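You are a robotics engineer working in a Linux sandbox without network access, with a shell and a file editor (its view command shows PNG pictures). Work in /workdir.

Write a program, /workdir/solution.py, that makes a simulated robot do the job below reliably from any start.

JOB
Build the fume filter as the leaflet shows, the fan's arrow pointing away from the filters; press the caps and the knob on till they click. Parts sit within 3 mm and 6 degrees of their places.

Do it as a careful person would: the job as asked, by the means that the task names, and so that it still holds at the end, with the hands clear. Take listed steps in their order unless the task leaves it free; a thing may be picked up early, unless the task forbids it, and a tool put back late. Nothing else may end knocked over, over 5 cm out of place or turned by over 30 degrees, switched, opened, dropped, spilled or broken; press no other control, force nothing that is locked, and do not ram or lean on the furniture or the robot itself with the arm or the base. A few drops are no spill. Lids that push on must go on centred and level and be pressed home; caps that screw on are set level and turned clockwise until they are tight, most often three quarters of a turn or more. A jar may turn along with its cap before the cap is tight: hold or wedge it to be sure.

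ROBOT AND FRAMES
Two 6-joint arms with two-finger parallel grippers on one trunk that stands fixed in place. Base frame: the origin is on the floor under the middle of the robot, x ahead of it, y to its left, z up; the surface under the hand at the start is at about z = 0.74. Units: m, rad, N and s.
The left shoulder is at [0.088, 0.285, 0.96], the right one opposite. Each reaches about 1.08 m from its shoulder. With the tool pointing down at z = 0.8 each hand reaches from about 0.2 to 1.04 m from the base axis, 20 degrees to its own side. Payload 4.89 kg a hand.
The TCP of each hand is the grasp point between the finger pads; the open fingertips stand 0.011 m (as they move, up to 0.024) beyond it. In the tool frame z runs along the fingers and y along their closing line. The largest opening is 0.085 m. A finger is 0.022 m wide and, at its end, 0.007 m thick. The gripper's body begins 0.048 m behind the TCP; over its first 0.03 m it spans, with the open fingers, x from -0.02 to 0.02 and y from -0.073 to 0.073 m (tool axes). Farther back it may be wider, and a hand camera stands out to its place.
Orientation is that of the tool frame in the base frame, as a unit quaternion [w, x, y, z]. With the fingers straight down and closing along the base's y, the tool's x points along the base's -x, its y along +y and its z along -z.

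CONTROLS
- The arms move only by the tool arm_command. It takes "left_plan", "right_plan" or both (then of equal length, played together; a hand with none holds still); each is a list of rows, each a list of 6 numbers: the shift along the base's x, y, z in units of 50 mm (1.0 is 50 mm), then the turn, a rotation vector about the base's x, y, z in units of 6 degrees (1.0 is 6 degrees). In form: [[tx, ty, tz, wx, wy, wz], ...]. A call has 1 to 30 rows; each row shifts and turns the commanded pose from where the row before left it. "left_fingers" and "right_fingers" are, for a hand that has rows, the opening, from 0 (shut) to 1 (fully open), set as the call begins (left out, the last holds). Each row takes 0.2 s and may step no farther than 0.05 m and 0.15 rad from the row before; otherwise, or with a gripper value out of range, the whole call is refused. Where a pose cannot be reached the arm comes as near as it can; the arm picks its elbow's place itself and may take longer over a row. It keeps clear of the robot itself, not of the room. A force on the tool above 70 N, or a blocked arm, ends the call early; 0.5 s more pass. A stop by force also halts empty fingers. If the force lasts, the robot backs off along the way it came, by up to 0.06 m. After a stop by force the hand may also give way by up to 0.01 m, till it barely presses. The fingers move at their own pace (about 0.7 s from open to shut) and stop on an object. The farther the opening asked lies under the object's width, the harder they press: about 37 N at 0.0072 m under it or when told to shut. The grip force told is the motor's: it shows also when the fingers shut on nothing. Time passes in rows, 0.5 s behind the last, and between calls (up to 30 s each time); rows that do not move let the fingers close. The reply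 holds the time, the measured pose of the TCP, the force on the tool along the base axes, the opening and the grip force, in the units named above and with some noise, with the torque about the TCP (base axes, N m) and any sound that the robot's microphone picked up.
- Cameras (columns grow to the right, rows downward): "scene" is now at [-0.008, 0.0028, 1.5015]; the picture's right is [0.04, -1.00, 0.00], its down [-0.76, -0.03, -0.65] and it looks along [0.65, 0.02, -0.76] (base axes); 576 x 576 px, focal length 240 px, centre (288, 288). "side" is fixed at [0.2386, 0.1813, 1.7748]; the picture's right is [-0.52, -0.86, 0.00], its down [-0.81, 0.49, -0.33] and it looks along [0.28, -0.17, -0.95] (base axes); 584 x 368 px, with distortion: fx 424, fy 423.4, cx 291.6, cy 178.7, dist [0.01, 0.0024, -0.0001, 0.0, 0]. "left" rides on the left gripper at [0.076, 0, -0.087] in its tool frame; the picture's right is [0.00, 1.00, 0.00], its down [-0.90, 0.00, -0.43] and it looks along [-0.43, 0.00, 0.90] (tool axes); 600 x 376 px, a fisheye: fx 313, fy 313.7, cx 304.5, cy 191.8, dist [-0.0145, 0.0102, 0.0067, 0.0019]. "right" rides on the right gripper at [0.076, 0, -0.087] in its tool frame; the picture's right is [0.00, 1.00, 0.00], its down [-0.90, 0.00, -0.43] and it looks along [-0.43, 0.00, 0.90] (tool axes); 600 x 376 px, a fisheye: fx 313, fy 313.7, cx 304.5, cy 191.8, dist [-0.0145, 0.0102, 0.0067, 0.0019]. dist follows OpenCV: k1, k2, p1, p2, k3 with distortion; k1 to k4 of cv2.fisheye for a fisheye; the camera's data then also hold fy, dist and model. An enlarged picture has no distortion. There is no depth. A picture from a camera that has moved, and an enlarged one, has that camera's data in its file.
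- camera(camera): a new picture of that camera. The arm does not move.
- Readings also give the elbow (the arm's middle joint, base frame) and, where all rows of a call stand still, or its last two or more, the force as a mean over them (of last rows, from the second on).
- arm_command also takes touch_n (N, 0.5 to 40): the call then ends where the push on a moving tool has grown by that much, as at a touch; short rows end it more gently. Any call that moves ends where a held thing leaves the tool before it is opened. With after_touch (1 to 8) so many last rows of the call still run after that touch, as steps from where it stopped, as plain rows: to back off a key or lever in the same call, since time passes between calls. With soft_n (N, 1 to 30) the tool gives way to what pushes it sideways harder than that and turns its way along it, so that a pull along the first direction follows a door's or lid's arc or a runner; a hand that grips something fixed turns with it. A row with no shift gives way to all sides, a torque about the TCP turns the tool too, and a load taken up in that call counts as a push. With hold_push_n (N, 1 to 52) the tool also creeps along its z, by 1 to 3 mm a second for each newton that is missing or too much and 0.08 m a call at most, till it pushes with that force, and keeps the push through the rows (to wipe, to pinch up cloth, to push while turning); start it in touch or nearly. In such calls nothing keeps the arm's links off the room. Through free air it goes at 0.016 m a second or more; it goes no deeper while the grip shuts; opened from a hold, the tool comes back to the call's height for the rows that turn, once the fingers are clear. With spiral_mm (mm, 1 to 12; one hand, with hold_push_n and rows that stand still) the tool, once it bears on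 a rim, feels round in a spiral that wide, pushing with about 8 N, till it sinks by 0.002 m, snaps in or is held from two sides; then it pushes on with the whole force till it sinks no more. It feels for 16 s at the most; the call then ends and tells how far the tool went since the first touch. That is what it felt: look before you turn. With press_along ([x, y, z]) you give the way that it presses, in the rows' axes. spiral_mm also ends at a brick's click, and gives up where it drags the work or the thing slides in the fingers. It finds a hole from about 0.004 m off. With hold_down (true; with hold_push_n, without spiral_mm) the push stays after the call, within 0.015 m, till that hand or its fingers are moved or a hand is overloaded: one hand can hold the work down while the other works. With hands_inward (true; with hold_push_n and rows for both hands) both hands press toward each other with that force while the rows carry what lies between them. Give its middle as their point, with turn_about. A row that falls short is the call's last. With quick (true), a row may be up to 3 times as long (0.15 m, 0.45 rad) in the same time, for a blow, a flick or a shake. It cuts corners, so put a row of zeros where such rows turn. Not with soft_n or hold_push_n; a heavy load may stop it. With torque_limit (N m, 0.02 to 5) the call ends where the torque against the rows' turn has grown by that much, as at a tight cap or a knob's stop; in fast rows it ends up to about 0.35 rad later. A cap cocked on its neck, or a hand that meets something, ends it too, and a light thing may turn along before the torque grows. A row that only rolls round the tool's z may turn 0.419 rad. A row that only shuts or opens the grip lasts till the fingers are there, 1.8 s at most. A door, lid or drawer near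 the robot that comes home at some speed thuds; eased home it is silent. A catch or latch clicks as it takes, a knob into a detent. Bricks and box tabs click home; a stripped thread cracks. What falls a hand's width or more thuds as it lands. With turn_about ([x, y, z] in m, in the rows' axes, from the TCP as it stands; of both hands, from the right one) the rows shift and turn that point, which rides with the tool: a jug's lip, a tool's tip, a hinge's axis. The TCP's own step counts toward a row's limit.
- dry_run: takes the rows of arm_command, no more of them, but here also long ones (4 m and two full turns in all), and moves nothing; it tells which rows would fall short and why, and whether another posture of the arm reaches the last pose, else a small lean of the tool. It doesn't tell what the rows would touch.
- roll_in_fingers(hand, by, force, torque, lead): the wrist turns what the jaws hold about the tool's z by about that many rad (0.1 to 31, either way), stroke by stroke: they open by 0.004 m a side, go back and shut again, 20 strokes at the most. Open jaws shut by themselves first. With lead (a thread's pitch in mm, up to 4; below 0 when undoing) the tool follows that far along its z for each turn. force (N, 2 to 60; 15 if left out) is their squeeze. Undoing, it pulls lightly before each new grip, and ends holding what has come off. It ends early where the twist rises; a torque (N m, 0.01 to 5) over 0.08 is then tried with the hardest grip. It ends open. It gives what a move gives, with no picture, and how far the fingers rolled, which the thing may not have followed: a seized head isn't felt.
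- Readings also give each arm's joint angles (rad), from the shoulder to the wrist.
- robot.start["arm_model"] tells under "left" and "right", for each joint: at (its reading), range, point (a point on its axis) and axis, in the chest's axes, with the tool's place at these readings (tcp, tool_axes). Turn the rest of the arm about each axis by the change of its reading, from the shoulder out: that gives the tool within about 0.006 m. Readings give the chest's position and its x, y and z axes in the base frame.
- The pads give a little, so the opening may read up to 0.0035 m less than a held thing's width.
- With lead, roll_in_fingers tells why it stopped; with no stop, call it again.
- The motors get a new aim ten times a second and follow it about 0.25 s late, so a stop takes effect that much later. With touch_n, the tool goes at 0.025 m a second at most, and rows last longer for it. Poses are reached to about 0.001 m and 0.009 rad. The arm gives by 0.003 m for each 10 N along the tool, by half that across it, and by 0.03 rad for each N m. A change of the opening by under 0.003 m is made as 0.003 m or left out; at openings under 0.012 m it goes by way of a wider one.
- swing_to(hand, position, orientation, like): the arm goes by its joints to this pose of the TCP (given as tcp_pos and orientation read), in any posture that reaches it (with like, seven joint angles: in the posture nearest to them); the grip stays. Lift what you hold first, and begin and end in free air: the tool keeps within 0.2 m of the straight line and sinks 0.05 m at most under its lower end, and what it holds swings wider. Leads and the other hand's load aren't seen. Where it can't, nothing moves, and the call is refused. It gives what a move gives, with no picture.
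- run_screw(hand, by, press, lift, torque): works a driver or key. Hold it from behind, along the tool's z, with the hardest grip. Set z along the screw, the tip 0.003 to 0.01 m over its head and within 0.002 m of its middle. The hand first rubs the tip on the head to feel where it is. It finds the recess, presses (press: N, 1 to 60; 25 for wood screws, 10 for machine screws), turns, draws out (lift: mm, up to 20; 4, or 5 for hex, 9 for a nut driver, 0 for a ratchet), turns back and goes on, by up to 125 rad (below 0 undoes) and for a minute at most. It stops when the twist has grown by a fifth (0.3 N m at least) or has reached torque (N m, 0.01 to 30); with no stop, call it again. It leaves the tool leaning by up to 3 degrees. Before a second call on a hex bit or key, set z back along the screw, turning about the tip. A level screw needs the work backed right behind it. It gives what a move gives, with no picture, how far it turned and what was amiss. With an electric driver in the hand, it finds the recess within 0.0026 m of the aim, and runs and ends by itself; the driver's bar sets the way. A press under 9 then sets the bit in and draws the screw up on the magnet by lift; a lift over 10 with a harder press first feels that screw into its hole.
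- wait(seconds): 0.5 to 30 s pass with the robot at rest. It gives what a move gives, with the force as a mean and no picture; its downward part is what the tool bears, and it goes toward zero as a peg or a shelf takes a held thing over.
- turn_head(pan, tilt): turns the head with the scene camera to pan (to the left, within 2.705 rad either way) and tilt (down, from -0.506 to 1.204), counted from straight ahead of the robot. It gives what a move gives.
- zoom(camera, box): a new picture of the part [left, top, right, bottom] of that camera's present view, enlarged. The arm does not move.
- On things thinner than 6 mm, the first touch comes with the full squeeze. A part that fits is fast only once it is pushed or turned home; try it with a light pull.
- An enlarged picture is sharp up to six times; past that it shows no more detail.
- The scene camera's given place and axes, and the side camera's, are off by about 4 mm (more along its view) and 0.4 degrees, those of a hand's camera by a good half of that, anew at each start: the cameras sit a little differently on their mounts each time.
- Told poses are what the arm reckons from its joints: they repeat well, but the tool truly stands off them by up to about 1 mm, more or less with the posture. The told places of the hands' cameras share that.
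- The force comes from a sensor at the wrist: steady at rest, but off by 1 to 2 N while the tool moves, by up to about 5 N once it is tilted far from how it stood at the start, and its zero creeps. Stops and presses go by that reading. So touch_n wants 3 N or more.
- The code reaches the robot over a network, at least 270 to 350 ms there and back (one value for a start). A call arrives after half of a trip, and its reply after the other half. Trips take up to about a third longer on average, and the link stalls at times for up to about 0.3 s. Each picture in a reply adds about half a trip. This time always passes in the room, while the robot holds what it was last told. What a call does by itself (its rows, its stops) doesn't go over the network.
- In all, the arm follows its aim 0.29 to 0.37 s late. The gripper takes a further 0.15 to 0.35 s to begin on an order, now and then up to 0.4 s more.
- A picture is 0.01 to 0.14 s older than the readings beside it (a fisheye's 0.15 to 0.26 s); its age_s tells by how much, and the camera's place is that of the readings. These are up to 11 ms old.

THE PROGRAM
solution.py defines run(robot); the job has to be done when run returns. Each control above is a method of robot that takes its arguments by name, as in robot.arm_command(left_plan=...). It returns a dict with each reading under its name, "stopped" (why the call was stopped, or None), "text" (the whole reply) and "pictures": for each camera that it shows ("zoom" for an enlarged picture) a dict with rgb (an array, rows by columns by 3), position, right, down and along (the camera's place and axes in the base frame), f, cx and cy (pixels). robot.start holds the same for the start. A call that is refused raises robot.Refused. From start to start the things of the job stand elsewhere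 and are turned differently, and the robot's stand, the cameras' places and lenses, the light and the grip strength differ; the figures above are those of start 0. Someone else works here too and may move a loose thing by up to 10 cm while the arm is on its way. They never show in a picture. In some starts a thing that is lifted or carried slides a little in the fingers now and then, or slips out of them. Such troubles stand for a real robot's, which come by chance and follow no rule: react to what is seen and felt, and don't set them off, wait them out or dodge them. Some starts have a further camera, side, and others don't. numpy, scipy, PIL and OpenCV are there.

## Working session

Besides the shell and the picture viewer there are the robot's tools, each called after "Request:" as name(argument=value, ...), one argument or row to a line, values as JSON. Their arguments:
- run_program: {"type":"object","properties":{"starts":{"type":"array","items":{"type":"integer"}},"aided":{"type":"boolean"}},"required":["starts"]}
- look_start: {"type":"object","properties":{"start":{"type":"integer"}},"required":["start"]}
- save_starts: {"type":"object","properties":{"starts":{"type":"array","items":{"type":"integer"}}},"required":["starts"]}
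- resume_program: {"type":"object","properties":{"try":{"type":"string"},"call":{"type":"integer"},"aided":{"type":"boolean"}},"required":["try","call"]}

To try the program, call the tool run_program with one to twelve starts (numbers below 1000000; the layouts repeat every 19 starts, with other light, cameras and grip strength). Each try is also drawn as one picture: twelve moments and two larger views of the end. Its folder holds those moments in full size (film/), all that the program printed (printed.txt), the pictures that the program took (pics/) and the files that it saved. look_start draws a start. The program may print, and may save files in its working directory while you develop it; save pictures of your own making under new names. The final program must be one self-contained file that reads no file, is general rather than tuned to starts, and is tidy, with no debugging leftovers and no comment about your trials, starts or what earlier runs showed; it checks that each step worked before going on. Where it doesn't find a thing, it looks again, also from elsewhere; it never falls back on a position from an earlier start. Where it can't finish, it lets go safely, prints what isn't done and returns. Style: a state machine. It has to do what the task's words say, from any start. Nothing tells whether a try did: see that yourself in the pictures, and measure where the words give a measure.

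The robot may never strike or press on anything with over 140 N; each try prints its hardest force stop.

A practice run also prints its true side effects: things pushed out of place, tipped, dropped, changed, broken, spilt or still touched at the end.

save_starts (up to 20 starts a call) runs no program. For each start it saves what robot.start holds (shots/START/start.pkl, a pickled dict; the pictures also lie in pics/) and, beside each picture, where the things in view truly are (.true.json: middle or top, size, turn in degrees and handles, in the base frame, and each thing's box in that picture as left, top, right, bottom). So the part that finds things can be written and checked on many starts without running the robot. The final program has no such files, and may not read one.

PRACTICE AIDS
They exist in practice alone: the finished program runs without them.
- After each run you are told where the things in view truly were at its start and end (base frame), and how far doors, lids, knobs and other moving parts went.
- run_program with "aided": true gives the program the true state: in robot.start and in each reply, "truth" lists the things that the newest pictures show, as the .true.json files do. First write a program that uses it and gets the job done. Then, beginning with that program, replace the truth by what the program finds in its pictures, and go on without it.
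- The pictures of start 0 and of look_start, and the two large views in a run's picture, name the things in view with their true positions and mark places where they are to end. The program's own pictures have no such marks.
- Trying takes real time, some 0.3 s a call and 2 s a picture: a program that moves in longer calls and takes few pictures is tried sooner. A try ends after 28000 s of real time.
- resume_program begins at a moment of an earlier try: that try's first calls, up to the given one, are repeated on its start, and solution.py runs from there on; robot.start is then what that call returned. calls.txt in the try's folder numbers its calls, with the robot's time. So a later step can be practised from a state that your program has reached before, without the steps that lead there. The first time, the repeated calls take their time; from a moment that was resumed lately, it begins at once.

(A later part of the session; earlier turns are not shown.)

```bash
cd /workdir && cat dev/src/50_task.py
```

```text
# ---------------------------------------------------------------- the job

# How far (mm) a part sinks from its first contact to its seat.
SLOT = 8
ENTRY = {POST: ROD_TOP - PLATE, SCREEN: SLOT, PLEATED: SLOT, CARBON: SLOT, FAN: SLOT, GRILLE: POST_TOP - PLATE, WINDOW: POST_TOP - PLATE,
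         LID: ROD_TOP - POST_TOP, CAP: ROD_TOP - LID_TOP, KNOB: SHAFT_TOP - COLLAR_TOP}
# Where a held part leaves its place in view (mm): away from the camera, to the side, and above its first contact.
VANTAGE = {WINDOW: (0, 40, 20), LID: (0, 110, 25), CAP: (0, 0, 30), KNOB: (0, 0, 30)}
SEARCH_ORDER = (FAN, CARBON, SCREEN, LID, GRILLE, POST, PLEATED, WINDOW, CAP, KNOB)
SEATED, SQUARE = 2.5 * MM, np.radians(4)
MOST_VISITS = 16


class Head:
    correction = np.eye(4)


class GiveUp(Exception):
    """The job can't be finished."""


class Job:
    """The state machine: each state is a method that does its part of the work and returns the next state."""

    def __init__(self, robot):
        self.robot = robot
        self.arms = [Arm(robot, "left"), Arm(robot, "right")]
        self.arm, self.base, self.floor, self.move, self.held, self.last_seen = self.arms[0], None, None, None, None, None
        self.leaflet, self.trays, self.loose, self.built, self.barred, self.phantoms = [], [], [], [], [], []
        self.steps, self.visits = list(STEPS), Counter()
        self.ready, self.doubt, self.sweeps, self.misses = False, 6, 0, 0

    def run(self):
        state = self.find_base
        while state:
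            try:
                state = self.enter(state)
            except Slipped:
                state = self.recover
            except (GiveUp, self.robot.Refused) as reason:
                print(f"Stopped: {reason}.")
                state = None if state == self.finish else self.finish
        print("Not done: " + ", ".join(shape.name for shape, _ in self.steps) if self.steps else "The fume filter is built.")

    def enter(self, state):
        self.visits[state] += 1
        if self.visits[state] > MOST_VISITS * (1 + (state == self.choose)):
            raise GiveUp(f"no headway with the {self.shape.name}")
        return state()

    # ---- what is known about the table

    @property
    def shape(self):
        return self.steps[0][0]

    @property
    def part(self):
        return self.move.part

    @property
    def seat(self):
        return self.base @ self.steps[0][1]

    def boxes(self, but=None):
        """Everything that stands on the table and the trays."""
        built = BASE.boxes + [b for shape, T in self.built for b in placed(T, shape.boxes)]
        return placed(self.base, built) + self.leaflet + [b for part in self.loose if part is not but for b in part.boxes]

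    def screens(self, but=None):
        """Everything that can't be seen through."""
        loose = [b for part in self.loose if part is not but and part.shape is not WINDOW for b in part.boxes]
        return placed(self.base, assembly([step for step in self.built if step is not but]).boxes) + self.leaflet + loose

    def strays(self):
        """The loose parts that lie on the base."""
        return [part for part in self.loose if distance(core(part.shape, part.pose), placed(self.base, OVER_BASE)) < 0]

    def plausible(self, shape, T, slack):
        """Whether a part can be there: not inside something else, not in the air, and not where a closer look has shown none."""
        solids = [(B, half) for B, half in self.boxes() + self.trays if half.min() > 2 * MM and half is not RIBS[1]]
        gap, ground = distance(core(shape, T), solids), Floor.RAIL_TOP if shape.folds else TABLE_Z + TRAY
        borne = gap < 12 * MM + slack or bottom(shape, T) < ground + 4 * MM + slack
        ruled_out = [K for other, K in self.phantoms if other is shape]
        return gap > -slack and borne and not any(same(shape, T, K, 0.01, 0.14 if shape.folds else np.pi) for K in ruled_out)

    def areas(self):
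        return [self.base[:3, 3] + d for d in ([-0.02, 0.31, 0], [-0.02, -0.31, 0], [-0.05, 0, 0])]

    def free_spot(self, part):
        """The roomiest place on the bare table between the base and the robot."""
        spots = [self.base[:3, 3] + [x, y, 0] for x in (-0.19, -0.18, -0.17) for y in (0, -0.025, 0.025, -0.05, 0.05, -0.08, 0.08)]
        return max(spots, key=lambda spot: distance(spot[None] + 0.01 * Z, self.boxes(part) + self.trays, 0.07))

    def planner(self, part):
        wanted = part.shape is self.shape and all(stray is part for stray in self.strays())
        return Planner(part, self.seat if wanted else None, self.arms, self.boxes(part) + self.trays, self.floor.clutter(part.pose), self.barred)

    def easiest(self, parts):
        """The easiest move for one of these parts: straight to its place, else in stages; one that can't be taken is dragged."""
        planners = sorted(map(self.planner, parts), key=lambda planner: planner.direct.cost + 3 * (planner.part.merit < SURE))
        for planner in planners if len(self.barred) % 4 < 3 else ():
            move = planner.direct if planner.direct.cost < 4.5 else planner.staged(self.free_spot(planner.part))
            if np.isfinite(move.cost):
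                return move
        return min((planner.dragged(self.free_spot(planner.part)) for planner in planners), key=lambda move: move.cost)

    def target(self):
        """Where the held part belongs, turned as planned. A panel belongs between its two posts, wherever they stand."""
        at = self.steps[0][1]
        if self.shape in (GRILLE, WINDOW):
            posts = sorted((T for shape, T in self.built if shape is POST), key=lambda T: abs((T[:3, 3] - at[:3, 3]) @ at[:3, 0]))
            a, b = (mouth(T, at[:3, 3]) for T in posts[:2])
            line = level(a - b) * np.sign((a - b) @ at[:3, 1])
            at = pose(np.r_[(a + b)[:2] / 2, at[2, 3]], turn(swing(at[:3, 1], line)) @ at[:3, :3])
        return min(alike(self.shape, self.base @ at), key=lambda T: np.linalg.norm(difference(T, self.move.goal)[3:]))

    def height(self):
        """How far the held part is above its seat."""
        return (self.arm.pose @ self.held)[2, 3] - self.seat[2, 3]

    # ---- looking

    def use(self, arm):
        for other in self.arms:
            if other is not arm:
                other.park()
        self.arm = arm

    def views(self, centre, reach, variant=0):
        """Pictures of an area from three sides."""
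        self.use(self.arms[int(centre[1] < self.base[1, 3])])
        target, pictures = np.r_[centre[:2], TABLE_Z + 0.04], []
        for d in ([-0.16, -0.17 * self.arm.side, 0.4], [0, 0, 0.42], [-0.16, 0.17 * self.arm.side, 0.4]):
            d = turn(0.7 * variant * Z) @ d * (0.55 + 1.8 * reach)
            self.arm.travel(self.arm.facing(target, target + d), FULL_OPENING)
            pictures.append(self.arm.look(target + reach * np.array([X, -X, Y, -Y])))
        return pictures

    def recheck(self, shape, T, pictures, others):
        """Where a part is now that was at T; None if the pictures give a good view of that place and don't show it."""
        if views_of(shape, T, pictures, others) < 1.5:
            return T
        now, merit = sight(shape, T, pictures, (2, 2, 1, 3, 3, 3), others)
        return now if merit > SURE else T if merit > 0.7 * SEEN else None

    def take_stock(self, pictures, centre, reach):
        """Follows the parts that were pushed, forgets those that are gone, and looks around a point for the missing ones."""
        for part in list(self.loose):
            T = self.recheck(part.shape, part.pose, pictures, self.screens(part))
            if T is None:
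                self.loose.remove(part)
            elif not near(T, part.pose, 2 * MM, 0.03):
                part.pose = rested(part.shape, T)
        low, high = centre[:2] - reach, np.minimum(centre[:2] + reach, self.base[:2, 3] + [0.28, 1])
        floors = [(TABLE_Z + height, low, high) for height in (TRAY, 0)]
        low, high = np.maximum(low, self.base[:2, 3] - 0.14), np.minimum(high, self.base[:2, 3] + 0.14)
        if self.ready and (low < high).all():
            tops = {20} | {LID_TOP if self.shape in (CAP, KNOB) else POST_TOP - 1 for shape, _ in self.built if shape is not POST}
            floors += [(TABLE_Z + top * MM, low, high) for top in tops]
        self.find_missing(Survey(pictures, floors, self.plausible))
        self.floor.add(pictures, self.boxes())

    def find_missing(self, survey):
        for shape in SEARCH_ORDER:
            known = sum(part.shape is shape for part in self.loose)
            missing = sum(step[0] is shape for step in self.steps) - known
            if missing > 0:
                self.loose += survey.find(shape, missing, self.screens(), self.ready, self.ready and shape is self.shape and not known)

    def undo_knocked(self, pictures):
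        """Takes the steps up again whose filters or fan no longer stand in their slots."""
        for step in [step for step in reversed(self.built) if ENTRY[step[0]] == SLOT]:
            shape, seat = step[0], self.base @ step[1]
            T = self.recheck(shape, seat, pictures, self.screens(step))
            if T is None or not near(T, seat, SEATED + MM, SQUARE * 1.25):
                self.built = [other for other in self.built if other is not step]
                self.steps.insert(0, min(STEPS, key=lambda nominal: np.linalg.norm(nominal[1][:3, 3] - step[1][:3, 3])))

    def measure_base(self, pictures, spread, others=()):
        T, support = fit(assembly(self.built), self.base, pictures, (spread, spread, 0.7, 0.05, 0.05, spread / 2.5), others)
        if support > 0.45:
            self.base = pose(T[:3, 3], turn(heading(T[:3, 0]) * Z))
        return support > 0.45

    def side_view(self):
        """A picture of the window's place from the other hand, whose camera is put right by the base in it."""
        other, middle = self.arms[self.arm is self.arms[0]], self.seat[:3, 3] + 0.05 * Z
        ways = [np.array([-np.cos(a), other.side * np.sin(a), 0]) for a in np.radians([50, 35, 65, 90])]
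        way = max(ways, key=lambda way: min(abs(way @ self.seat[:3, 0]), 0.6))
        view = other.facing(middle, middle + 0.33 * way + 0.21 * Z)
        if not near(other.pose, view, 0.02, 0.1):
            other.travel(view, FULL_OPENING)
        picture = other.look(corners(placed(self.base, [box(-115, 115, -65, 65, 0, 200)])))
        picture.blockers += placed(self.arm.pose, gripper_boxes(self.arm.opening))
        T, support = fit(assembly(self.built), self.base, [picture], (2, 2, 2, 0.05, 0.05, 0.2))
        if support > 0.45:
            picture.told = self.base @ inverse(T) @ picture.told
        return picture

    def look_at_load(self):
        return self.arm.look(apply(self.arm.pose, corners(self.arm.load)), 0.012)

    def measure_held(self, pictures, may_have_slid=True):
        """Corrects the held part's pose in the hand, by much only where the pictures show that it slid."""
        shape, start, axes, others = self.part.shape, self.arm.pose @ self.held, self.arm.pose[:3, :3], self.screens()
        T, support = fit(shape, start, pictures, (0.6, 0.35, 0.5, 0.35, 0.4, 0.2), others, axes)
        for drop in (0, 7 * MM, 14 * MM) if may_have_slid else ():
            slid, better = fit(shape, shifted(start, -drop * Z), pictures, (4, 0.35, 4, 0.35, 4, 0.3), others, axes)
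            if better > max(support + 0.06, 0.45):
                T, support = slid, better
        self.held = inverse(self.arm.pose) @ T
        self.arm.load = placed(self.held, shape.boxes)

    def look_past(self, spread, close):
        """Measures the held part and the base in the same view. A window, seen edge on, needs the other hand's view too."""
        arm, shape = self.arm, self.shape
        opening = corners([(shifted(self.seat, (ENTRY[shape] * MM - shape.half[2]) * Z), shape.half * [1, 1, 0])])
        pictures = [self.look_at_load(), arm.look(opening, 0.06)]
        found = self.measure_base(pictures, spread, placed(arm.pose, arm.load))
        if shape is not WINDOW:
            self.measure_held(pictures[:1])
        elif close and found:
            self.measure_held([pictures[0], self.side_view()])
        return found

    def vantage(self, height):
        """The tool's pose for looking past the held part at its place."""
        back, aside, _ = VANTAGE.get(self.shape, (20, 0, 0))
        tool = self.target() @ inverse(self.held)
        across = tool[:3, 1] * np.sign(tool[:3, 1] @ (self.arm.shoulder - tool[:3, 3]))
        return shifted(tool, height * Z + (aside * level(across) - back * level(tool[:3, 0])) * MM)

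    # ---- states

    def find_base(self):
        """Looks from the head for the base, with whatever stands on it, and for the leaflet behind it."""
        for arm in self.arms:
            if arm.load:
                arm.travel(arm.aloft(pose(self.areas()[arm.side < 0], arm.pose[:3, :3])))
            else:
                arm.park()
        for pan, tilt in ((0, 0.8), (0.25, 0.8), (-0.25, 0.8), (0, 1.0)):
            self.robot.turn_head(pan=pan, tilt=tilt)
            pictures = [Picture(self.robot.zoom(camera="scene", box=[168, 158, 408, 398])["pictures"]["zoom"], Head, [])]
            starts = [K @ inverse(at) for shape, at in [(BASE, np.eye(4))] + self.built if shape in (BASE, LID)
                      for _, T in likely_places(shape, np.eye(3), TABLE_Z + bottom(shape, at), pictures, (0.4, -0.4), (1.1, 0.4), count=4)
                      for K in alike(shape, T)]
            fits = [fit(assembly(self.built), T, pictures, (5, 5, 0.1, 0.1, 0.1, 3)) for T in starts]
            T, support = max(fits, key=lambda found: found[1], default=(None, 0))
            if support > 0.5:
                self.base, self.doubt, middle = T, 12, T[:2, 3]
                for _, L in likely_places(LEAFLET, np.eye(3), TABLE_Z, pictures, middle + [0.08, -0.18], middle + [0.3, 0.18], count=1):
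                    self.leaflet = self.leaflet or placed(L, LEAFLET.boxes)
                return self.carry if self.arm.load else self.choose if self.ready else self.get_ready
        raise GiveUp("the base can't be seen")

    def get_ready(self):
        """Calibrates each hand's camera on the base and surveys the table."""
        survey = []
        for arm in self.arms:
            arm.middle, arm.keep_out = self.base[1, 3], self.leaflet
        for arm, area in zip(self.arms, self.areas()):
            self.use(arm)
            over, pictures = np.r_[self.base[:2, 3], TABLE_Z + 0.24], []
            back = level(arm.shoulder - over)
            while arm.posture(pose(over, DOWN))[0] < 0.03:
                over = over + 0.01 * back
            aside = 0.1 * np.cross(Z, back)
            for yaw, d in ((-1.7, 0), (0, aside + 0.04 * back), (0, -aside + 0.04 * back), (0, 0), (1.7, 0)):
                arm.travel(pose(over + d, turn((heading(-back) + yaw) * Z) @ DOWN), FULL_OPENING)
                pictures.append(arm.look(apply(self.base, corners([box(-120, 120, -114, 70, 0, 30)]))))
< truncated lines 273-282 >
... (order.index(step[0]), -(self.base @ step[1])[0, 3] * (step[0] is not CARBON)))
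        self.ready, self.doubt = True, 6
        return self.choose

    def choose(self):
        """Picks the part, the hand and the grasp for the next step."""
        if not self.steps:
            return self.finish
        parts = [part for part in self.loose if part.shape is self.shape]
        for part in parts:
            if self.shape.folds and same(self.shape, part.pose, self.seat, SEATED, SQUARE):
                self.loose.remove(part)
                return self.tick_off(part.pose)
        parts = self.strays() or parts
        if not parts:
            return self.search
        self.move = self.easiest(parts)
        if np.isinf(self.move.cost):
            return self.doubt_part()
        self.use(self.move.arm)
        return self.inspect

    def tick_off(self, T):
        self.built.append((self.shape, inverse(self.base) @ T))
        self.steps.pop(0)
        self.visits, self.sweeps, self.barred, self.phantoms, self.last_seen = Counter(), 0, [], [], None
        return self.choose

    def doubt_part(self):
        self.loose.remove(self.part)
        self.phantoms.append((self.part.shape, self.part.pose))
        self.last_seen = self.part.pose[:3, 3]
        return self.search

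    def search(self):
        """Looks for the next part: first where it was last, then all over the table, each time from other sides."""
        if self.last_seen is not None:
            centre, reach, variant, self.last_seen = self.last_seen, 0.16, 0, None
        else:
            centre = self.areas()[(self.sweeps + (self.shape in (POST, WINDOW, LID))) % 3]
            reach, variant = 0.25, (1, -1, 0)[self.sweeps // 3 % 3]
            self.sweeps += 1
            if self.sweeps % 3 == 0:
                self.phantoms = []
        pictures = self.views(centre, reach, variant)
        if np.linalg.norm(centre[:2] - self.base[:2, 3]) < 0.15:
            if not self.measure_base(pictures, 5):
                self.last_seen = centre
                return self.find_base
            self.undo_knocked(pictures)
        self.take_stock(pictures, centre, 1.2 * reach)
        return self.choose

    def inspect(self):
        """Looks at the part and what stands around it from just above, and plans anew with that."""
        arm, part = self.arm, self.part
        tool = self.move.start @ self.move.grasp.tool
        arm.travel(arm.aloft(shifted(tool, max(CARRY_Z - tool[2, 3] + 0.03, 0.06) / tool[2, 2] * tool[:3, 2])), FULL_OPENING)
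        pictures, spread = [arm.look(corners(part.boxes), 0.03)], (4, 4, 1, 1.5, 1.5, 4) if part.merit > SURE else (4, 4, 2, 3, 3, 4)
        T, part.merit = sight(part.shape, part.pose, pictures, spread, self.screens(part))
        if part.merit < SEEN + 0.05:
            return self.doubt_part()
        part.pose = rested(part.shape, T)
        self.floor.add(pictures, self.boxes())
        self.move = self.easiest([part])
        return self.approach if self.move.arm is arm and np.isfinite(self.move.cost) else self.choose

    def approach(self):
        """Lowers the fingers to the part by feel."""
        arm, grasp = self.arm, self.move.grasp
        tool = self.move.start @ grasp.tool
        above, up = arm.hover(tool), upward(tool)
        arrived = arm.travel(above, grasp.opening)
        if arrived:
            arm.settle(above, np.zeros(3), 0.005, 0.6 * MM, 0.012)
            if arm.shift((tool[2, 3] - arm.pose[2, 3]) / up[2] * up, 0.004, touch_n=5):
                arm.shift(1.5 * MM * up)
        if not arrived or arm.pose[2, 3] - tool[2, 3] > max(0.4 * grasp.depth, 2.5 * MM):
            self.barred.append(tool)
            arm.shift(0.04 * up)
            return self.choose
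        return self.grip if grasp.width else self.drag

    def drag(self):
        """Pulls the part along under the shut fingertips."""
        step = np.r_[difference(self.move.goal, self.move.start)[:3] / 10, 0, 0, 0]
        self.barred.append(self.arm.pose)
        self.arm.play([STILL] * 4 + [step] * 10, hold_push_n=5, press_along=[0, 0, -1])
        self.arm.shift(0.04 * Z, 0.01)
        self.loose.remove(self.part)
        self.last_seen = self.move.goal[:3, 3]
        return self.search

    def grip(self):
        """Closes the fingers, checks the width of what they hold and lifts it, by feel where it might be fast on the base."""
        arm, move, shape, up = self.arm, self.move, self.part.shape, upward(self.arm.pose)
        guard = {"touch_n": 5} if self.part in self.strays() else {}
        arm.fingers(0)
        self.loose.remove(self.part)
        self.last_seen, self.misses = move.start[:3, 3], 0
        self.held = squeezed(inverse(arm.pose) @ move.start)
        fast = False
        if -4 * MM < arm.opening - move.grasp.width < 2.5 * MM:
            arm.load = placed(self.held, shape.boxes)
            fast = arm.shift(0.04 * up, 0.005 if guard else 0.01, **guard)
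            if not fast:
                return self.carry if move.final else self.hand_over if move.onward else self.set_down
            arm.move(move.start @ inverse(self.held))
        arm.load = []
        self.barred.append(arm.pose)
        arm.fingers(max(move.grasp.opening, arm.opening + 6 * MM))
        arm.shift(0.04 * up)
        return self.tick_off(move.start) if fast and near(move.start, self.seat, SEATED, np.pi) else self.search

    def hand_over(self):
        """Holds the part out in the air, where the other hand takes it with the grasp that it needs on the base."""
        giver, taker, grasp = self.arm, self.move.onward.arm, self.move.onward.grasp
        if not giver.travel(self.move.goal @ inverse(self.held)):
            return self.put_back
        T = giver.pose @ self.held
        back = T @ grasp.tool @ pose(-0.07 * Z)
        taker.move(back @ pose(-0.08 * Z), back, opening=FULL_OPENING)
        pictures = [self.look_at_load(), taker.look(corners(placed(T, self.shape.boxes)), 0.02)]
        for picture, arm in zip(pictures, (taker, giver)):
            picture.blockers += placed(arm.pose, gripper_boxes(arm.opening))
        seen, support = fit(self.shape, T, pictures, (4, 4, 4, 4, 4, 4))
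        T = seen if support > 0.4 else T
        back = T @ grasp.tool @ pose(-0.05 * Z)
        taker.move(back, opening=grasp.opening + 0.008)
        taker.settle(back, np.zeros(3), 0, 0.4 * MM, 0.012)
        if not taker.shift(difference(T @ grasp.tool, taker.pose)[:3], 0.004, touch_n=5):
            taker.fingers(0)
        taken = -4 * MM < taker.opening - grasp.width < 2.5 * MM
        leaving = giver if taken else taker
        if taken:
            self.arm, self.move, self.held = taker, self.move.onward, squeezed(inverse(taker.pose) @ T)
            giver.load, taker.load = [], placed(self.held, self.shape.boxes)
            standing = alike(self.shape, pose(self.free_spot(None) + self.shape.half[2] * Z))
            self.move.start = min(standing, key=lambda T: np.linalg.norm(difference(T @ grasp.tool, taker.rest)[3:]))
        leaving.fingers(leaving.opening + 0.014)
        leaving.shift(-0.08 * leaving.pose[:3, 2], 0.02)
        leaving.park()
        return self.carry if taken else self.put_back

    def set_down(self):
        """Stands the part on the table, to be taken with another grasp or by the other hand."""
        arm, move = self.arm, self.move
        arm.travel(arm.aloft(move.goal @ inverse(self.held)))
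        self.measure_held([self.look_at_load()], self.part.shape is not WINDOW)
        above = shifted(move.goal, 0.025 * Z) @ inverse(self.held)
        arm.travel(above)
        arm.settle(above, self.held[:3, 3], 0.005, 0.5 * MM, 0.012)
        arm.shift(-0.034 * Z, 0.002, touch_n=4)
        self.part.pose = landed(self.part.shape, arm.pose @ self.held)
        self.loose.append(self.part)
        arm.load = []
        arm.fingers(move.grasp.opening)
        arm.shift(0.04 * Z, 0.02)
        self.last_seen = self.seat[:3, 3] if self.misses else self.part.pose[:3, 3]
        return self.search if self.misses else self.choose

    def put_back(self):
        """Gives up this try: the part goes to the free spot if it can stand there, else to where it was taken from."""
        move, shape, spot = self.move, self.part.shape, self.free_spot(None)
        rests = resting_poses(shape, spot)
        costs, which = hold_costs(shape, rests, [move.grasp], self.arms, Relief(pose(spot), self.boxes() + self.trays))
        j = self.arms.index(self.arm)
        move.goal = rests[which[j, 0]] if np.isfinite(costs[j, 0]) else move.start
        self.barred.append(move.start @ move.grasp.tool)
        return self.set_down

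    def carry(self):
        """Brings the part high over its place and makes sure that the base is still there."""
        self.arm.travel(self.arm.aloft(self.vantage(0)))
        if not self.look_past(self.doubt, close=False):
            return self.find_base
        self.doubt = 6
        return self.align

    def align(self):
        """Measures once more from close by and sets the part exactly over its place."""
        arm, entry = self.arm, ENTRY[self.shape] * MM
        view = self.vantage(entry + VANTAGE.get(self.shape, (0, 0, 20))[2] * MM)
        arm.move(shifted(view, max(arm.pose[2, 3] - view[2, 3], 0) * Z), view, view)
        if not self.look_past(1.5, close=True):
            return self.carry
        aside = turn(2.4 * self.misses * Z) @ X * 0.7 * MM * (self.misses > 1)
        goal = shifted(self.target(), (entry + 0.012) * Z + aside) @ inverse(self.held)
        arm.move(shifted(goal, (view[2, 3] - goal[2, 3]) * Z), goal, goal)
        foot = apply(self.held, -self.shape.half[2] * upper_axis(arm.pose @ self.held))
        arm.settle(goal, foot, 0.085 if ENTRY[self.shape] == SLOT else 0.008)
        return self.insert if near(arm.pose, goal, 4 * MM, 0.04) else self.put_back

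    def insert(self):
        """Lowers the part into its place by feel; a cap or the knob is then pressed till it clicks."""
        arm, entry, end = self.arm, ENTRY[self.shape] * MM, -2.5 * MM
        if self.shape is WINDOW:
            tips = apply(arm.pose, gripper_skin(self.move.grasp.width)[0])[:, 2].min()
            end = self.height() - (tips - self.seat[2, 3] - WINDOW.half[2]) + 0.5 * MM
        stages = [(entry - 4 * MM, 1.5 * MM), (max(end + 4 * MM, 12 * MM), 5 * MM)] * (entry > 0.02) + [(end, 1.5 * MM)]
        arm.clicked = False
        for height, step in stages:
            if arm.shift((height - self.height()) * Z, step, touch_n=6):
                break
        if self.shape in (CAP, KNOB):
            arm.play([STILL] * 10, hold_push_n=35, press_along=[0, 0, -1])
        highest = max(end, 0) + (9 * MM if arm.clicked else SEATED)
        if self.height() > highest and self.shape is not WINDOW:
            self.measure_held([self.look_at_load()])
        if self.height() < highest:
            return self.release
        self.misses += 1
        arm.shift((entry + 0.015 - self.height()) * Z, 0.01)
        return self.carry if self.misses < 5 else self.put_back

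    def release(self):
        self.arm.load = []
        self.arm.fingers(self.move.grasp.release)
        self.arm.shift(0.03 * Z, 0.01)
        return self.check

    def check(self):
        """Looks whether the part sits in its place, stands too high or isn't there. What has clicked needs no look."""
        arm, shape, seat = self.arm, self.shape, self.target()
        if arm.clicked and not shape.folds:
            return self.tick_off(seat)
        arm.travel(arm.aloft(shifted(seat @ self.move.grasp.tool, (0.05 + WINDOW_DROP * (shape is WINDOW)) * Z)))
        arm.fingers(FULL_OPENING)
        pictures = [arm.look(corners(placed(seat, shape.boxes)), 0.03)]
        self.measure_base(pictures, 2, placed(seat, shape.boxes))
        seat, pictures = self.target(), pictures + [self.side_view() for _ in range(shape is WINDOW)]
        T, support = fit(shape, seat, pictures, (0.6, 0.6, 0.3, 0.4, 0.4, 3 if shape is POST else 0.6), self.screens())
        for rise in np.arange(0.005, min(ENTRY[shape] * MM + 0.003, 0.04), 0.01):
            high, better = fit(shape, shifted(seat, rise * Z), pictures, (1, 1, 4, 1, 1, 3), self.screens())
            if better > support + 0.06:
                T, support = high, better
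        if support < (0.45 if not shape.folds else 0.55 if shape is POST else 0.7):
            self.last_seen = seat[:3, 3]
            return self.search
        if near(T, seat, SEATED, SQUARE) and (shape.folds or self.visits[self.press]):
            return self.tick_off(T)
        self.part.pose = T
        if self.visits[self.press] < 2:
            return self.press
        self.loose.append(self.part)
        return self.choose

    def press(self):
        """Pushes a part that stands too high down with the shut fingers."""
        arm, shape = self.arm, self.shape
        top = self.part.pose[:3, 3] + shape.half[2] * Z
        tool = pose(top, (self.target() @ self.move.grasp.tool)[:3, :3])
        tool = shifted(tool, (0.012 - apply(tool, gripper_skin(0)[0])[:, 2].min() + top[2]) * Z - fingertip(0) * tool[:3, 2] * [1, 1, 0])
        arm.travel(tool, 0)
        arm.shift((self.seat[2, 3] + shape.half[2] - top[2] - 0.014) * Z, 0.002, touch_n=8)
        arm.play([STILL] * 10, hold_push_n=12 if shape.folds else 45, press_along=[0, 0, -1])
        arm.shift(0.03 * Z, 0.01)
        return self.check

    def recover(self):
        """The part has slipped out: it has either dropped into its place or has to be found again."""
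        fallen = self.arm.pose @ self.held
        self.last_seen, self.arm.clicked = fallen[:3, 3], False
        self.arm.shift(0.03 * Z, 0.01)
        return self.check if self.move.final and np.linalg.norm(difference(fallen, self.seat)[:2]) < 5 * MM else self.search

    def finish(self):
        """Puts down what is still held and takes the hands away."""
        if self.arm.load:
            self.put_back()()
        for arm in self.arms:
            arm.park()


def same(shape, A, B, shift, angle):
    return any(near(T, B, shift, angle) for T in alike(shape, A))


def squeezed(held):
    """A part's pose in the tool frame once the pads have centred it and turned it flat against them."""
    across = max(AXES, key=lambda axis: held[1, :3] @ axis)
    return pose(held[:3, 3] * [1, 0, 1], turn(swing(held[:3, :3] @ across, Y)) @ held[:3, :3])


def landed(shape, T):
    """Where a part comes to rest that is let go just above the table or a tray."""
    height = bottom(shape, T) - TABLE_Z
    return rested(shape, shifted(T, (TRAY * (height > TRAY - 1.5 * MM) - height) * Z))


def mouth(post, toward):
    """The upper end of the post's slot that faces a point."""
    faces = [apply(post, POST.half * (axis + upper_axis(post))) for axis in (X, -X, Y, -Y)]
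    return min(faces, key=lambda face: np.linalg.norm(face - toward))


def run(robot):
    Job(robot).run()
```

```bash
cd /workdir && cat dev/src/40_plan.py
```

```text
# ---------------------------------------------------------------- choosing hand and grasp

# A window is held by its upper edge and let go this far above its seat: lower down the fingers would meet the filters.
WINDOW_DROP = 20.5 * MM
TILTS = np.radians([0, 10, -10, 20, -20, 28, -28, 36, -36, 45, -45])


@dataclass(eq=False)
class Grasp:
    """The tool's pose in a part's frame, the width between the pads (0: shut, to drag), and how far down its sides they go."""
    tool: np.ndarray
    width: float
    depth: float
    cost: float

    @property
    def opening(self):
        return min(self.width + 11 * MM, FULL_OPENING) if self.width else 0.0

    @property
    def release(self):
        return max(self.width + 3.5 * MM, 13 * MM)


@dataclass
class Move:
    """One move of a part: to its place (final), to where it is easier to take, or to the other hand, which takes it (onward)."""
    cost: float
    part: Part
    arm: Arm
    grasp: Grasp
    start: np.ndarray
    goal: np.ndarray
    final: bool = False
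    onward: "Move" = None


@functools.cache
def gripper_skin(opening):
    boxes = gripper_boxes(opening)
    return skin(boxes[:4], 3 * MM), skin(boxes[4:], 8 * MM)


def round_grasps(shape):
    """Grasps of a cap or knob: the lower corner of the leaning fingertips goes down beside it almost to its floor."""
    for (closing, up), tilt in itertools.product([(s * Y, up) for s in (1, -1) for up in AXES[:4]] + [(Z, X), (-Z, X)], TILTS):
        side, width, share = np.cross(up, closing), 2 * abs(closing @ shape.half), abs(tilt) / TILTS.max()
        R = turn(tilt * closing) @ np.c_[side, closing, -up]
        way = 1 if R[:, 0] @ up <= 0 else -1
        corner = ((2.5 - share) * MM - abs(up @ shape.half)) * up + way * (11 - 7 * share) * MM * side
        yield Grasp(pose(corner - R @ [way * 11 * MM, 0, fingertip(width)], R), width, 2 * abs(up @ shape.half) - 2 * MM, 0.0)


@functools.cache
def grasps(shape):
    """Grasps over each face of a shape, leaning about the line along which the fingers close."""
    if not shape.folds:
        return list(round_grasps(shape))
    middle, half = (3 * MM * Z, np.array([38, 7, 11]) * MM) if shape is LID else (np.zeros(3), shape.half)
    deep = WINDOW_DROP - 0.5 * MM if shape is WINDOW else 22 * MM
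    slides = {WINDOW: (14, 34, 60), LID: (0,)}.get(shape, (0, -18, 18, -32, 32))
    found = []
    for closing, up in itertools.product(AXES, [Z] if shape is LID else AXES):
        width, top, side = 2 * abs(closing @ half), abs(up @ half), np.cross(up, closing)
        if closing @ up or width > 0.082 or shape is LID and closing[0]:
            continue
        full = min(deep, 2 * top - min(0.4 * top, 2.5 * MM))
        depths = (full, 0.011) if full > 0.015 and shape is not LID else (full,)
        for depth, tilt, slide in itertools.product(depths, TILTS, slides):
            R, inset = turn(tilt * closing) @ np.c_[side, closing, -up], min(depth / 2, top)
            reach = (depth - inset - 11 * MM * abs(np.sin(tilt))) / np.cos(tilt)
            tool = pose(middle + (top - inset) * up + slide * MM * side + (reach - fingertip(width)) * R[:, 2], R)
            if (abs(slide) + 8) * MM < abs(side @ half) and distance(apply(tool, gripper_skin(width)[1]), shape.boxes) > 2 * MM:
                awkward = abs(slide - slides[0]) / 32 + (width > 0.05) + 2 * (depth < full) + 2 * abs(tilt) * (full < 0.015)
                found.append(Grasp(tool, width, depth, awkward))
    return found


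def alike(shape, T):
    """All poses in which a shape looks as it does at T."""
    folds = shape.folds or 24
    return [T @ pose(R=turn(2 * np.pi * k / folds * Z) @ turn(flip * np.pi * X))
            for k in range(folds) for flip in range(1 + shape.reversible)]


class Relief:
    """How high things stand around a place, on a millimetre grid that is turned like the place."""
    SIZE = 900

    def __init__(self, T, boxes, floor=TABLE_Z):
        self.boxes = boxes
        self.to_grid = inverse(pose(T[:3, 3] * [1, 1, 0], turn(heading(T[:3, 0]) * Z)))
        heights = np.full((self.SIZE, self.SIZE), floor, np.float32)
        for points in sorted((apply(self.to_grid, corners([b])) for b in boxes), key=lambda points: points[:, 2].max()):
            hull = cv2.convexHull(((points[:, :2] / MM + self.SIZE / 2) * 16).astype(np.int32))
            cv2.fillConvexPoly(heights, hull, max(points[:, 2].max(), floor), shift=4)
        self.heights = {margin: cv2.dilate(heights, np.ones((2 * margin + 1,) * 2)) for margin in (0, 3, 10, 45)}

    def gap(self, points, margin):
        """How far points, given in the grid's frame, stay above everything within margin (mm) of them."""
        cells = (points[:, :2] / MM + (self.SIZE + 1) / 2).astype(int).clip(0, self.SIZE - 1)
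        return (points[:, 2] - self.heights[margin][cells[:, 1], cells[:, 0]]).min()


def shunned(tool, barred):
    """How much a tool pose is like those that have failed."""
    return sum((tool[:3, 1] @ B[:3, 1]) ** 2 * np.exp(-(np.linalg.norm(tool[:2, 3] - B[:2, 3]) / 0.018) ** 2)
               * (2 + 2 * near(tool, B, 1, 0.3)) for B in barred)


def hold_costs(shape, poses, options, arms, relief, clutter=np.zeros((0, 3)), barred=(), on_base=False, limit=np.inf):
    """For each arm and grasp (whose own cost is below the limit), how awkward it is to hold a shape in the best of these poses, and which that is."""
    costs = np.full((len(poses), len(arms), len(options)), np.inf)
    screens = [(B, half) for B, half in relief.boxes if distance(poses[0][None, :3, 3] + 0.05 * Z, [(B, half)], 1) < 0.1]
    for (i, T), (k, grasp) in itertools.product(enumerate(poses), enumerate(options)):
        if T[2, :3] @ grasp.tool[:3, 2] > -0.66 or grasp.cost > limit:
            continue
        tool, opening = T @ grasp.tool, grasp.release if on_base else grasp.opening
        fingers, body = (apply(relief.to_grid @ tool, points) for points in gripper_skin(opening))
        if relief.gap(fingers, 0) < 0.3 * MM or relief.gap(body, 3) < 3 * MM:
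            continue
        tilt = np.arccos(min(-tool[2, 2], 1))
        cost = (tilt / 0.5) ** 2 + on_base * (tilt / 0.55) ** 4 + 0.7 * (relief.gap(fingers, 3) < 0) + 0.7 * (relief.gap(body, 10) < 8 * MM)
        x, y, z = apply(inverse(tool), clutter).T
        touched = (np.abs(x) < 13 * MM) & (np.abs(y) > grasp.width / 2 - 3 * MM) & (np.abs(y) < opening / 2 + 15 * MM) & (z < fingertip(grasp.width))
        cost += 0.5 * min(touched.sum(), 12) + shunned(tool, barred)
        cost += 1.5 * hidden(T[None, :3, 3] + 0.015 * Z, arms[0].eye(shifted(tool, 0.03 * Z))[:3, 3], screens, 0)[0]
        high = shifted(tool, (CARRY_Z + 0.005 - bottom(shape, T)) * Z)
        for j, (arm, other) in enumerate(zip(arms, arms[::-1])):
            _, _, roll, housing = arm.posture(tool)
            apart = np.linalg.norm(np.array([tool[:2, 3], housing[0, :2]]) - other.rest[:2, 3], axis=1).min()
            if (apart > 0.26 and arm.reaches(tool) and relief.gap(apply(relief.to_grid, housing), 45) > 0.06
                    and arm.reaches(high if on_base else shifted(tool, 0.045 * upward(tool)))):
                stretch = min(np.exp(-arm.posture(high)[0] / 0.015), 2)
                costs[i, j, k] = cost + 0.08 * roll ** 2 + stretch + 3 * max(-arm.side * (tool[1, 3] - arm.middle), 0)
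    return costs.min(0), costs.argmin(0)


def resting_poses(shape, spot):
    """The ways in which a shape can be set down safely at a spot on the table. A round part may drop a little."""
    ups = [Z] if shape in (LID, POST) else [up for up in AXES if shape.half[up == 0].min() > 4.5 * MM] if shape.folds else [Z, X]
    return [pose(spot + (abs(up @ shape.half) + 5.5 * MM * (not shape.folds)) * Z, turn(yaw * Z) @ upended(up))
            for up in ups for yaw in np.radians(np.arange(0, 360, 30))]


def meeting(shape, first, last, arms, spot):
    """The easiest way to pass a part from hand to hand over the spot: cost, giver, both grasps and the part's pose."""
    tools = np.array([grasp.tool for grasp in grasps(shape)])
    apart = np.linalg.norm(tools[:, None, :3, 3] - tools[:, :3, 3], axis=2) > 0.034
    crossing = np.abs(tools[:, :3, 2] @ tools[:, :3, 2].T - 0.1) < 0.45
    totals = np.where(apart & crossing, first[:, :, None] + last[::-1, None], np.inf)
    pairs = np.argwhere(np.isfinite(totals))
    for j, k, m in pairs[np.argsort(totals[tuple(pairs.T)])[:4000]]:
        give, take = grasps(shape)[k], grasps(shape)[m]
        down, across = unit(give.tool[:3, 2] + take.tool[:3, 2]), unit(give.tool[:3, 2] - take.tool[:3, 2]) * arms[j].side
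        R = np.array([np.cross(across, down), -across, -down])
        T = pose(spot + 0.23 * Z - R @ take.tool[:3, 3], R)
        if (arms[j].reaches(T @ give.tool, 0.02) and arms[1 - j].reaches(T @ take.tool, 0.02)
                and distance(apply(give.tool, np.vstack(gripper_skin(give.opening))),
                             placed(take.tool, gripper_boxes(take.opening + 0.01))) > 6 * MM):
            return totals[j, k, m], j, k, m, T
    return np.inf, 0, 0, 0, None


def poking(point, R):
    """The tool pose, turned by R, in which the shut fingertips just touch a point from above."""
    tips = corners(gripper_boxes(0)[:2]) @ R.T
    return pose(point - tips[tips[:, 2] < tips[:, 2].min() + 2 * MM].mean(0), R)


def cheapest(costs):
    index = np.unravel_index(costs.argmin(), costs.shape)
    return costs[index], *index


class Planner:
    """The ways to get a part that lies among other things to its goal or, if it has none yet, out of the way."""

    def __init__(self, part, goal, arms, others, clutter, barred):
        self.part, self.goal, self.arms, self.others, self.clutter, self.barred = part, goal, arms, others, clutter, barred
        self.shape = shape = part.shape
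        # The pads roll a lying post square as they close.
        self.grasps, self.starts = grasps(shape), alike(shape, unrolled(part.pose) if shape is POST else part.pose)
        self.own = np.array([grasp.cost for grasp in self.grasps])
        self.relief = Relief(part.pose, others, min(bottom(shape, part.pose), TABLE_Z + TRAY))
        first, self.which = hold_costs(shape, self.starts, self.grasps, arms, self.relief, clutter, barred)
        self.first, self.last = first + self.own, first + np.inf
        if goal is not None:
            goals = alike(shape, shifted(goal, WINDOW_DROP * (shape is WINDOW) * Z))
            self.last, self.ending = hold_costs(shape, goals, self.grasps, arms, Relief(goal, others), on_base=True)
        self.direct = self.move(*cheapest(self.first + self.finishing(part.pose)))

    def finishing(self, T):
        """A part that has a top goes to the base only after it has been seen standing upright."""
        return self.last if self.shape.reversible or T[2, 2] > 0.9 else self.last + np.inf

    def move(self, cost, j, k, destination=None):
        final = destination is None and np.isfinite(cost)
        return Move(cost, self.part, self.arms[j], self.grasps[k], self.starts[self.which[j, k]],
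                    alike(self.shape, self.goal)[self.ending[j, k]] if final else destination, final)

    def staged(self, spot):
        """The first move of the easiest way, with stops at the spot or a change of hands over it."""
        shape, rests, relief = self.shape, resting_poses(self.shape, spot), Relief(pose(spot), self.others)
        holds = np.array([hold_costs(shape, [T], self.grasps, self.arms, relief, limit=1.6 + (shape.half.min() < 0.007))[0] for T in rests])
        by_rest = holds + (np.inf if self.goal is not None else np.array([2.0 * (T[2, 2] < 0.9) for T in rests])[:, None, None])
        for _ in range(3 * (self.goal is not None)):
            to_go = (holds + self.own + np.minimum([self.finishing(T) for T in rests], by_rest.min(0))).min((1, 2))
            by_rest = holds + 3 + to_go[:, None, None]
        cost, n, j, k = cheapest(self.first + by_rest)
        moves = [self.direct, self.move(cost, j, k, rests[n])]
        if shape.reversible:
            cost, j, k, m, T = meeting(shape, self.first, self.last + self.own + 5, self.arms, spot)
            if T is not None:
                moves.append(self.move(cost, j, k, T))
                moves[-1].onward = self.move(0, 1 - j, m)
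        return min(moves, key=lambda move: move.cost)

    def dragged(self, spot):
        """A pull with the shut fingertips on top of the part, to where it has more room and is nearer to the spot."""
        shape, T = self.shape, self.part.pose
        points, low = core(shape, T), bottom(shape, T)
        rails = [(pose(point), np.array([MM, MM, 0.01])) for point in self.clutter[::3] - 0.01 * Z]
        walls = [(B, half) for B, half in self.others + rails if corners([(B, half)])[:, 2].max() > low + 3 * MM]

        def worth(way):
            room = [distance(points + share * way, walls) for share in (0, 0.25, 0.5, 0.75, 1)]
            return 5 * min(min(room) - room[0], 0) + room[-1] + 0.15 * way @ level(spot - T[:3, 3])

        way = max((turn(angle * Z) @ X * 0.04 for angle in np.radians(np.arange(0, 360, 20))), key=worth)
        top = T[:3, 3] + (1 - entry(T[:3, 3] + Z, -Z[None], self.part.boxes, 0)[0] - 2 * MM) * Z
        options = [Grasp(inverse(T) @ poking(top, turn(yaw * Z) @ turn(tilt * Y) @ DOWN), 0, 0.02, 0)
                   for yaw in np.radians(np.arange(0, 360, 30)) for tilt in TILTS]
        cost, j, k = cheapest(sum(hold_costs(shape, [K], options, self.arms, self.relief, barred=self.barred)[0] for K in (T, shifted(T, way))))
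        return Move(cost, self.part, self.arms[j], options[k], T, shifted(T, way))
```

```bash
cd /workdir && for s in 121 130 131 114 116 119 124 125 132; do python3 dev/sum.py 017_start$s | cut -c1-600; done
```

```text
017_start121 4 built #393 1325s cpu398
   4 screen #279: a.94 r10>(pleated) a.95 l10DRAG(carbon) DRAG#300 SEARCH#302 a.99 r10DRAG(carbon) DRAG#313 SEARCH#315 a.82 r0DRAG(carbon) DRAG#327 SEARCH#329 a.92 r10DRAG(carbon) DRAG#340 SEARCH#342 a.97 r10DRAG(carbon) DRAG#353 SEARCH#355 a.86 r10DRAG(carbon) DRAG#366 SEARCH#368 a.95 r0DRAG(carbon) DRAG#379 SEARCH#381 a.99 r10DRAG(carbon) DRAG#391
   5 filter #180: a.73 l10H HAND_OVER#187 RECOVER#190height 123.3 at [884. 195. 915. 62. 38. -76.] SEARCH#191 a.93 l2H HAND_OVER#205 slid(0.69>0.95 x1 z-4 r-1) h-0.4 c.97
   7 cassette #262: a.95 l10 RECOVER#272height 123.1 at [841. -9. 915. 0. -0. 92.] SEARCH#273
017_start130 7 built #407 1384s cpu363
   1 post #77: a.83 r10 RECOVER#86height 37.8 at [ 701. -292. 830. 0. -0. 101.] SEARCH#87 a.83 r10 h0.4 c.77
   4 screen #175: a.95 l0 RECOVER#186height 123.2 at [ 618. 169. 915. -159. -84. 0.] SEARCH#187 a.95 l45H HAND_OVER#200 slid(0.42>0.95 x-5 z-2 r1) h-0.0 c.92
   7 cassette #283: a.95 l0 RECOVER#293height 123.1 at [727. 18. 915. 179. 12. -0.] SEARCH#294 a.99 l10DRAG a.98 l10DRAG a.91 l0DRAG a.95 l20DRAG DRAG#327 SEARCH#329 a.93 l10DRAG DRAG#342 SEARCH#344 a.95 r10DRAG a.93 r28DRAG DRAG#363 SEARCH#365 a.97 l10DRAG DRAG#376 SEARCH#378 a.93 a.92 a.95 a.92 a.95 a.92 a.95
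017_start131 3 built #226 758s cpu265
   0 post #0: a.84 l10 slid(0.45>0.84 x1 z17 r-0) h0.4 c.76
   2 post #99: a.82 r0 RECOVER#109height 122.7 at [669. 169. 915. 0. -1. 159.] SEARCH#110 a.84 r0 h0.1 c.83
   3 post #148: SEARCH#148 SEARCH#155 a.64 l20DRAG DRAG#165 SEARCH#167 a.40 SEARCH#175 a.35 SEARCH#183 a.52 l0DRAG DRAG#194 SEARCH#196 a.77 r1H SEARCH#212 a.48 SEARCH#220
017_start114 19 built #719 1833s cpu273
   1 post #72: a.82 r0 RECOVER#82height 37.2 at [ 577. -303. 830. -0. 0. 96.] SEARCH#83 a.82 r0 h-0.2 c.78
   5 filter #198: a.97 l10H HAND_OVER#205 h-0.2 c.96
   6 cassette #240: a.91 l0 RECOVER#251height 36.8 at [644. 259. 829. 0. -0. 89.] SEARCH#252 a.91 l0 h-0.0 c.95
   7 cassette #281: a.94 l0 RECOVER#290height 37.5 at [511. 430. 829. -0. -0. 90.] SEARCH#291 a.95 l0 h-0.4 c.94
   8 fan #323: a.95 l0 RECOVER#333height 123.7 at [510. 360. 916. -0. 0. 90.] SEARCH#334 a.94 l0 h-0.0 c.95
   10 grille #393: a.91 l0 RECOVER#402height 37.1 at [645. 424. 829. 0. -0. 89.] SEARCH#403 a.93 l0 h0.5 c.99
   14 cap #533: a.91 l0 RECOVER#543height -51.1 at [579. 326. 796. -0. 0. -0.] SEARCH#544 a.79 l0 snap h-3.2
   16 cap #597: a.78 l10 slid(0.65>0.72 x-2 z2 r1) snap h-5.8
   17 cap #618: a.04 l20 SEARCH#627 a.82 l10 a.88 l10 a.81 l10DRAG DRAG#650 SEARCH#652 a.84 l10 a.80 l10 a.82 l10 snap h-2.0
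017_start116 19 built #672 1727s cpu223
   1 post #73: a.82 r10 RECOVER#82height 37.3 at [ 744. -345. 830. 0. 0. 91.] SEARCH#83 a.79 r10 slid(0.83>0.89 x0 z2 r-0) h0.3 c.78
   5 filter #195: a.86 l0 slid(0.69>0.93 x-0 z4 r0) RECOVER#207height 58.7 at [787. 29. 851. 0. -0. 92.] SEARCH#208 a.98 l6 h-0.3 c.97
   9 grille #313: a.92 r0 RECOVER#332height 93.2 at [ 773. -112. 885. -0. 0. 92.] c.99
   10 grille #337: a.92 l0 RECOVER#347height 37.0 at [794. 369. 829. -0. 0. 90.] SEARCH#348 a.92 l0 slid(0.86>0.97 x-0 z6 r1) h-1.9 c.99
   11 window #380: a.86 r0 RECOVER#390height 38.0 at [ 804. -320. 830. 6. 180. -0.] SEARCH#391 a.83 r0 slid(0.43>0.64 x-1 z4 r2) h17.4 c.80
   14 cap #485: a.84 r0 RECOVER#495height -51.6 at [ 559. 183. 795. 0. 0. 45.] SEARCH#496 a.02 l10 snap h-2.2
   17 cap #572: a.39 SEARCH#574 SEARCH#580 SEARCH#586 SEARCH#593 a.82 l19> a.05 r45> a.84 l0 snap h-2.4
017_start119 19 built #669 1710s cpu182
   2 post #100: a.81 r0 slid(0.53>0.81 x-1 z4 r-1) h-0.1 c.82
   3 post #125: a.82 r0 slid(0.69>0.81 x-1 z3 r0) h0.0 c.81
   4 screen #152: a.97 l10 slid(0.53>0.93 x-2 z7 r-0) h-0.4 c.95
   6 cassette #205: a.93 l0 slid(0.59>0.88 x-0 z9 r0) h-0.1 c.96
   7 cassette #235: a.96 l0 slid(0.61>0.91 x0 z6 r-0) h-0.1 c.96
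   9 grille #291: a.88 l10 slid(0.74>0.81 x-5 z10 r-1) h-2.7 c.99
   11 window #343: a.77 r0 slid(0.30>0.64 x1 z8 r4) h13.9 c.71
   14 cap #430: a.01 l10 slid(0.34>0.59 x-2 z1 r1) snap h-2.7
   17 cap #504: SEARCH#504 a.86 l0 a.86 l0 a.88 l0 a.84 l10DRAG DRAG#537 SEARCH#539 a.87 l45> a.95 l45> a.88 l45> a.89 l10DRAG DRAG#575 SEARCH#577 a.65 l20> a.92 l20> a.85 r45> a.85 l0 snap h-4.1
017_start124 19 built #641 1659s cpu199
   0 post #0: a.86 r0 thud RECOVER#54height 122.4 at [ 747. -120. 915. 0. 0. 90.] SEARCH#55 a.82 r0 slid(0.79>0.88 x-0 z3 r0) h0.5 c.73
   2 post #115: a.88 r0 RECOVER#124height 36.9 at [ 706. -212. 830. 0. -0. 179.] SEARCH#125 a.87 r0 h0.4 c.76
   3 post #157: a.85 r0 RECOVER#166height 37.3 at [ 691. -188. 830. 0. -0. 82.] SEARCH#167 a.83 r0 h0.2 c.83
   5 filter #224: a.91 l9 slid(0.45>0.62 x-1 z9 r-2) slid(0.62>0.89 x-3 z16 r-2) h0.0 c.98
   10 grille #355: a.90 l0 RECOVER#363height 122.7 at [737. 329. 915. 0. -0. 90.] SEARCH#364 a.99 l10H RECOVER#377height 11.4 at [ 676. 362. 804. -113. -26. -113.] SEARCH#378 a.99 l10H HAND_OVER#391 h0.8 c.99
   12 window #457: a.96 r0 slid(0.36>0.63 x2 z5 r2) h15.2 c.81
   15 cap #542: a.92 l0 slid(0.72>0.80 x0 z-2 r1) snap h-1.6
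   16 cap #562: a.92 l0 RECOVER#571height 34.6 at [ 756. 452. 882. 0. 0. 60.] SEARCH#572 a.88 l0 snap h-1.6
   17 cap #598: a.87 l0 slid(0.69>0.77 x-0 z-3 r1) RECOVER#612height 38.1 at [654. 147. 885. 0. -0. -14.] c.71 PRESS#617 snap
017_start125 19 built #577 1396s cpu171
   3 post #130: a.83 r0 RECOVER#139height 36.8 at [ 648. -181. 829. 0. -0. 79.] SEARCH#140 a.81 r0 h1.0 c.83
   7 cassette #253: a.95 l0 RECOVER#269height 21.1 at [ 611. 57. 813. 0. 0. 85.] c.98
   10 grille #325: a.92 l0 RECOVER#335height 123.6 at [618. -72. 916. 0. -0. 85.] SEARCH#336 FIND_BASE#343 SEARCH#346 a.92 r22 h0.3 c.99
017_start132 19 built #654 1668s cpu226
   2 post #101: a.80 r0 RECOVER#112height 36.5 at [ 788. -310. 830. -0. 0. 95.] SEARCH#113 a.83 r0 h0.1 c.80
   6 cassette #225: a.94 l0 slid(0.71>0.90 x-0 z3 r-0) h-0.3 c.97
   9 grille #302: a.91 l0 RECOVER#312height 37.6 at [710. 276. 830. 0. -0. 90.] SEARCH#313 a.93 l0 h0.3 c.99
   11 window #373: a.97 r28 RECOVER#383height 36.9 at [ 857. -227. 829. 0. -0. -7.] SEARCH#384 a.96 r28 h19.8 c.76
   12 window #424: a.81 r10 slid(0.44>0.70 x1 z5 r2) h16.6 c.87
   13 lid #454: a.93 r10 thud RECOVER#463height 41.9 at [691. -31. 889. -0. 0. 84.] SEARCH#464 a.95 a.96 r10 slid(0.42>0.81 x-0 z-5 r-3) h-0.7 c.95
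   14 cap #498: a.93 l10 RECOVER#509height 35.0 at [867. -1. 882. 0. -0. -28.] c.68 HIGH0.75 PRESS#514 snap
   16 cap #537: a.76 l0 RECOVER#546height -51.7 at [621. 494. 794. -0. 0. -45.] SEARCH#547 a.95 l0 snap h-3.1
   17 cap #577: a.00 SEARCH#579 a.97 l45> a.03 l45> slid(0.68>0.88 x-3 z-0 r1) a.83 l0 snap h-2.0
```

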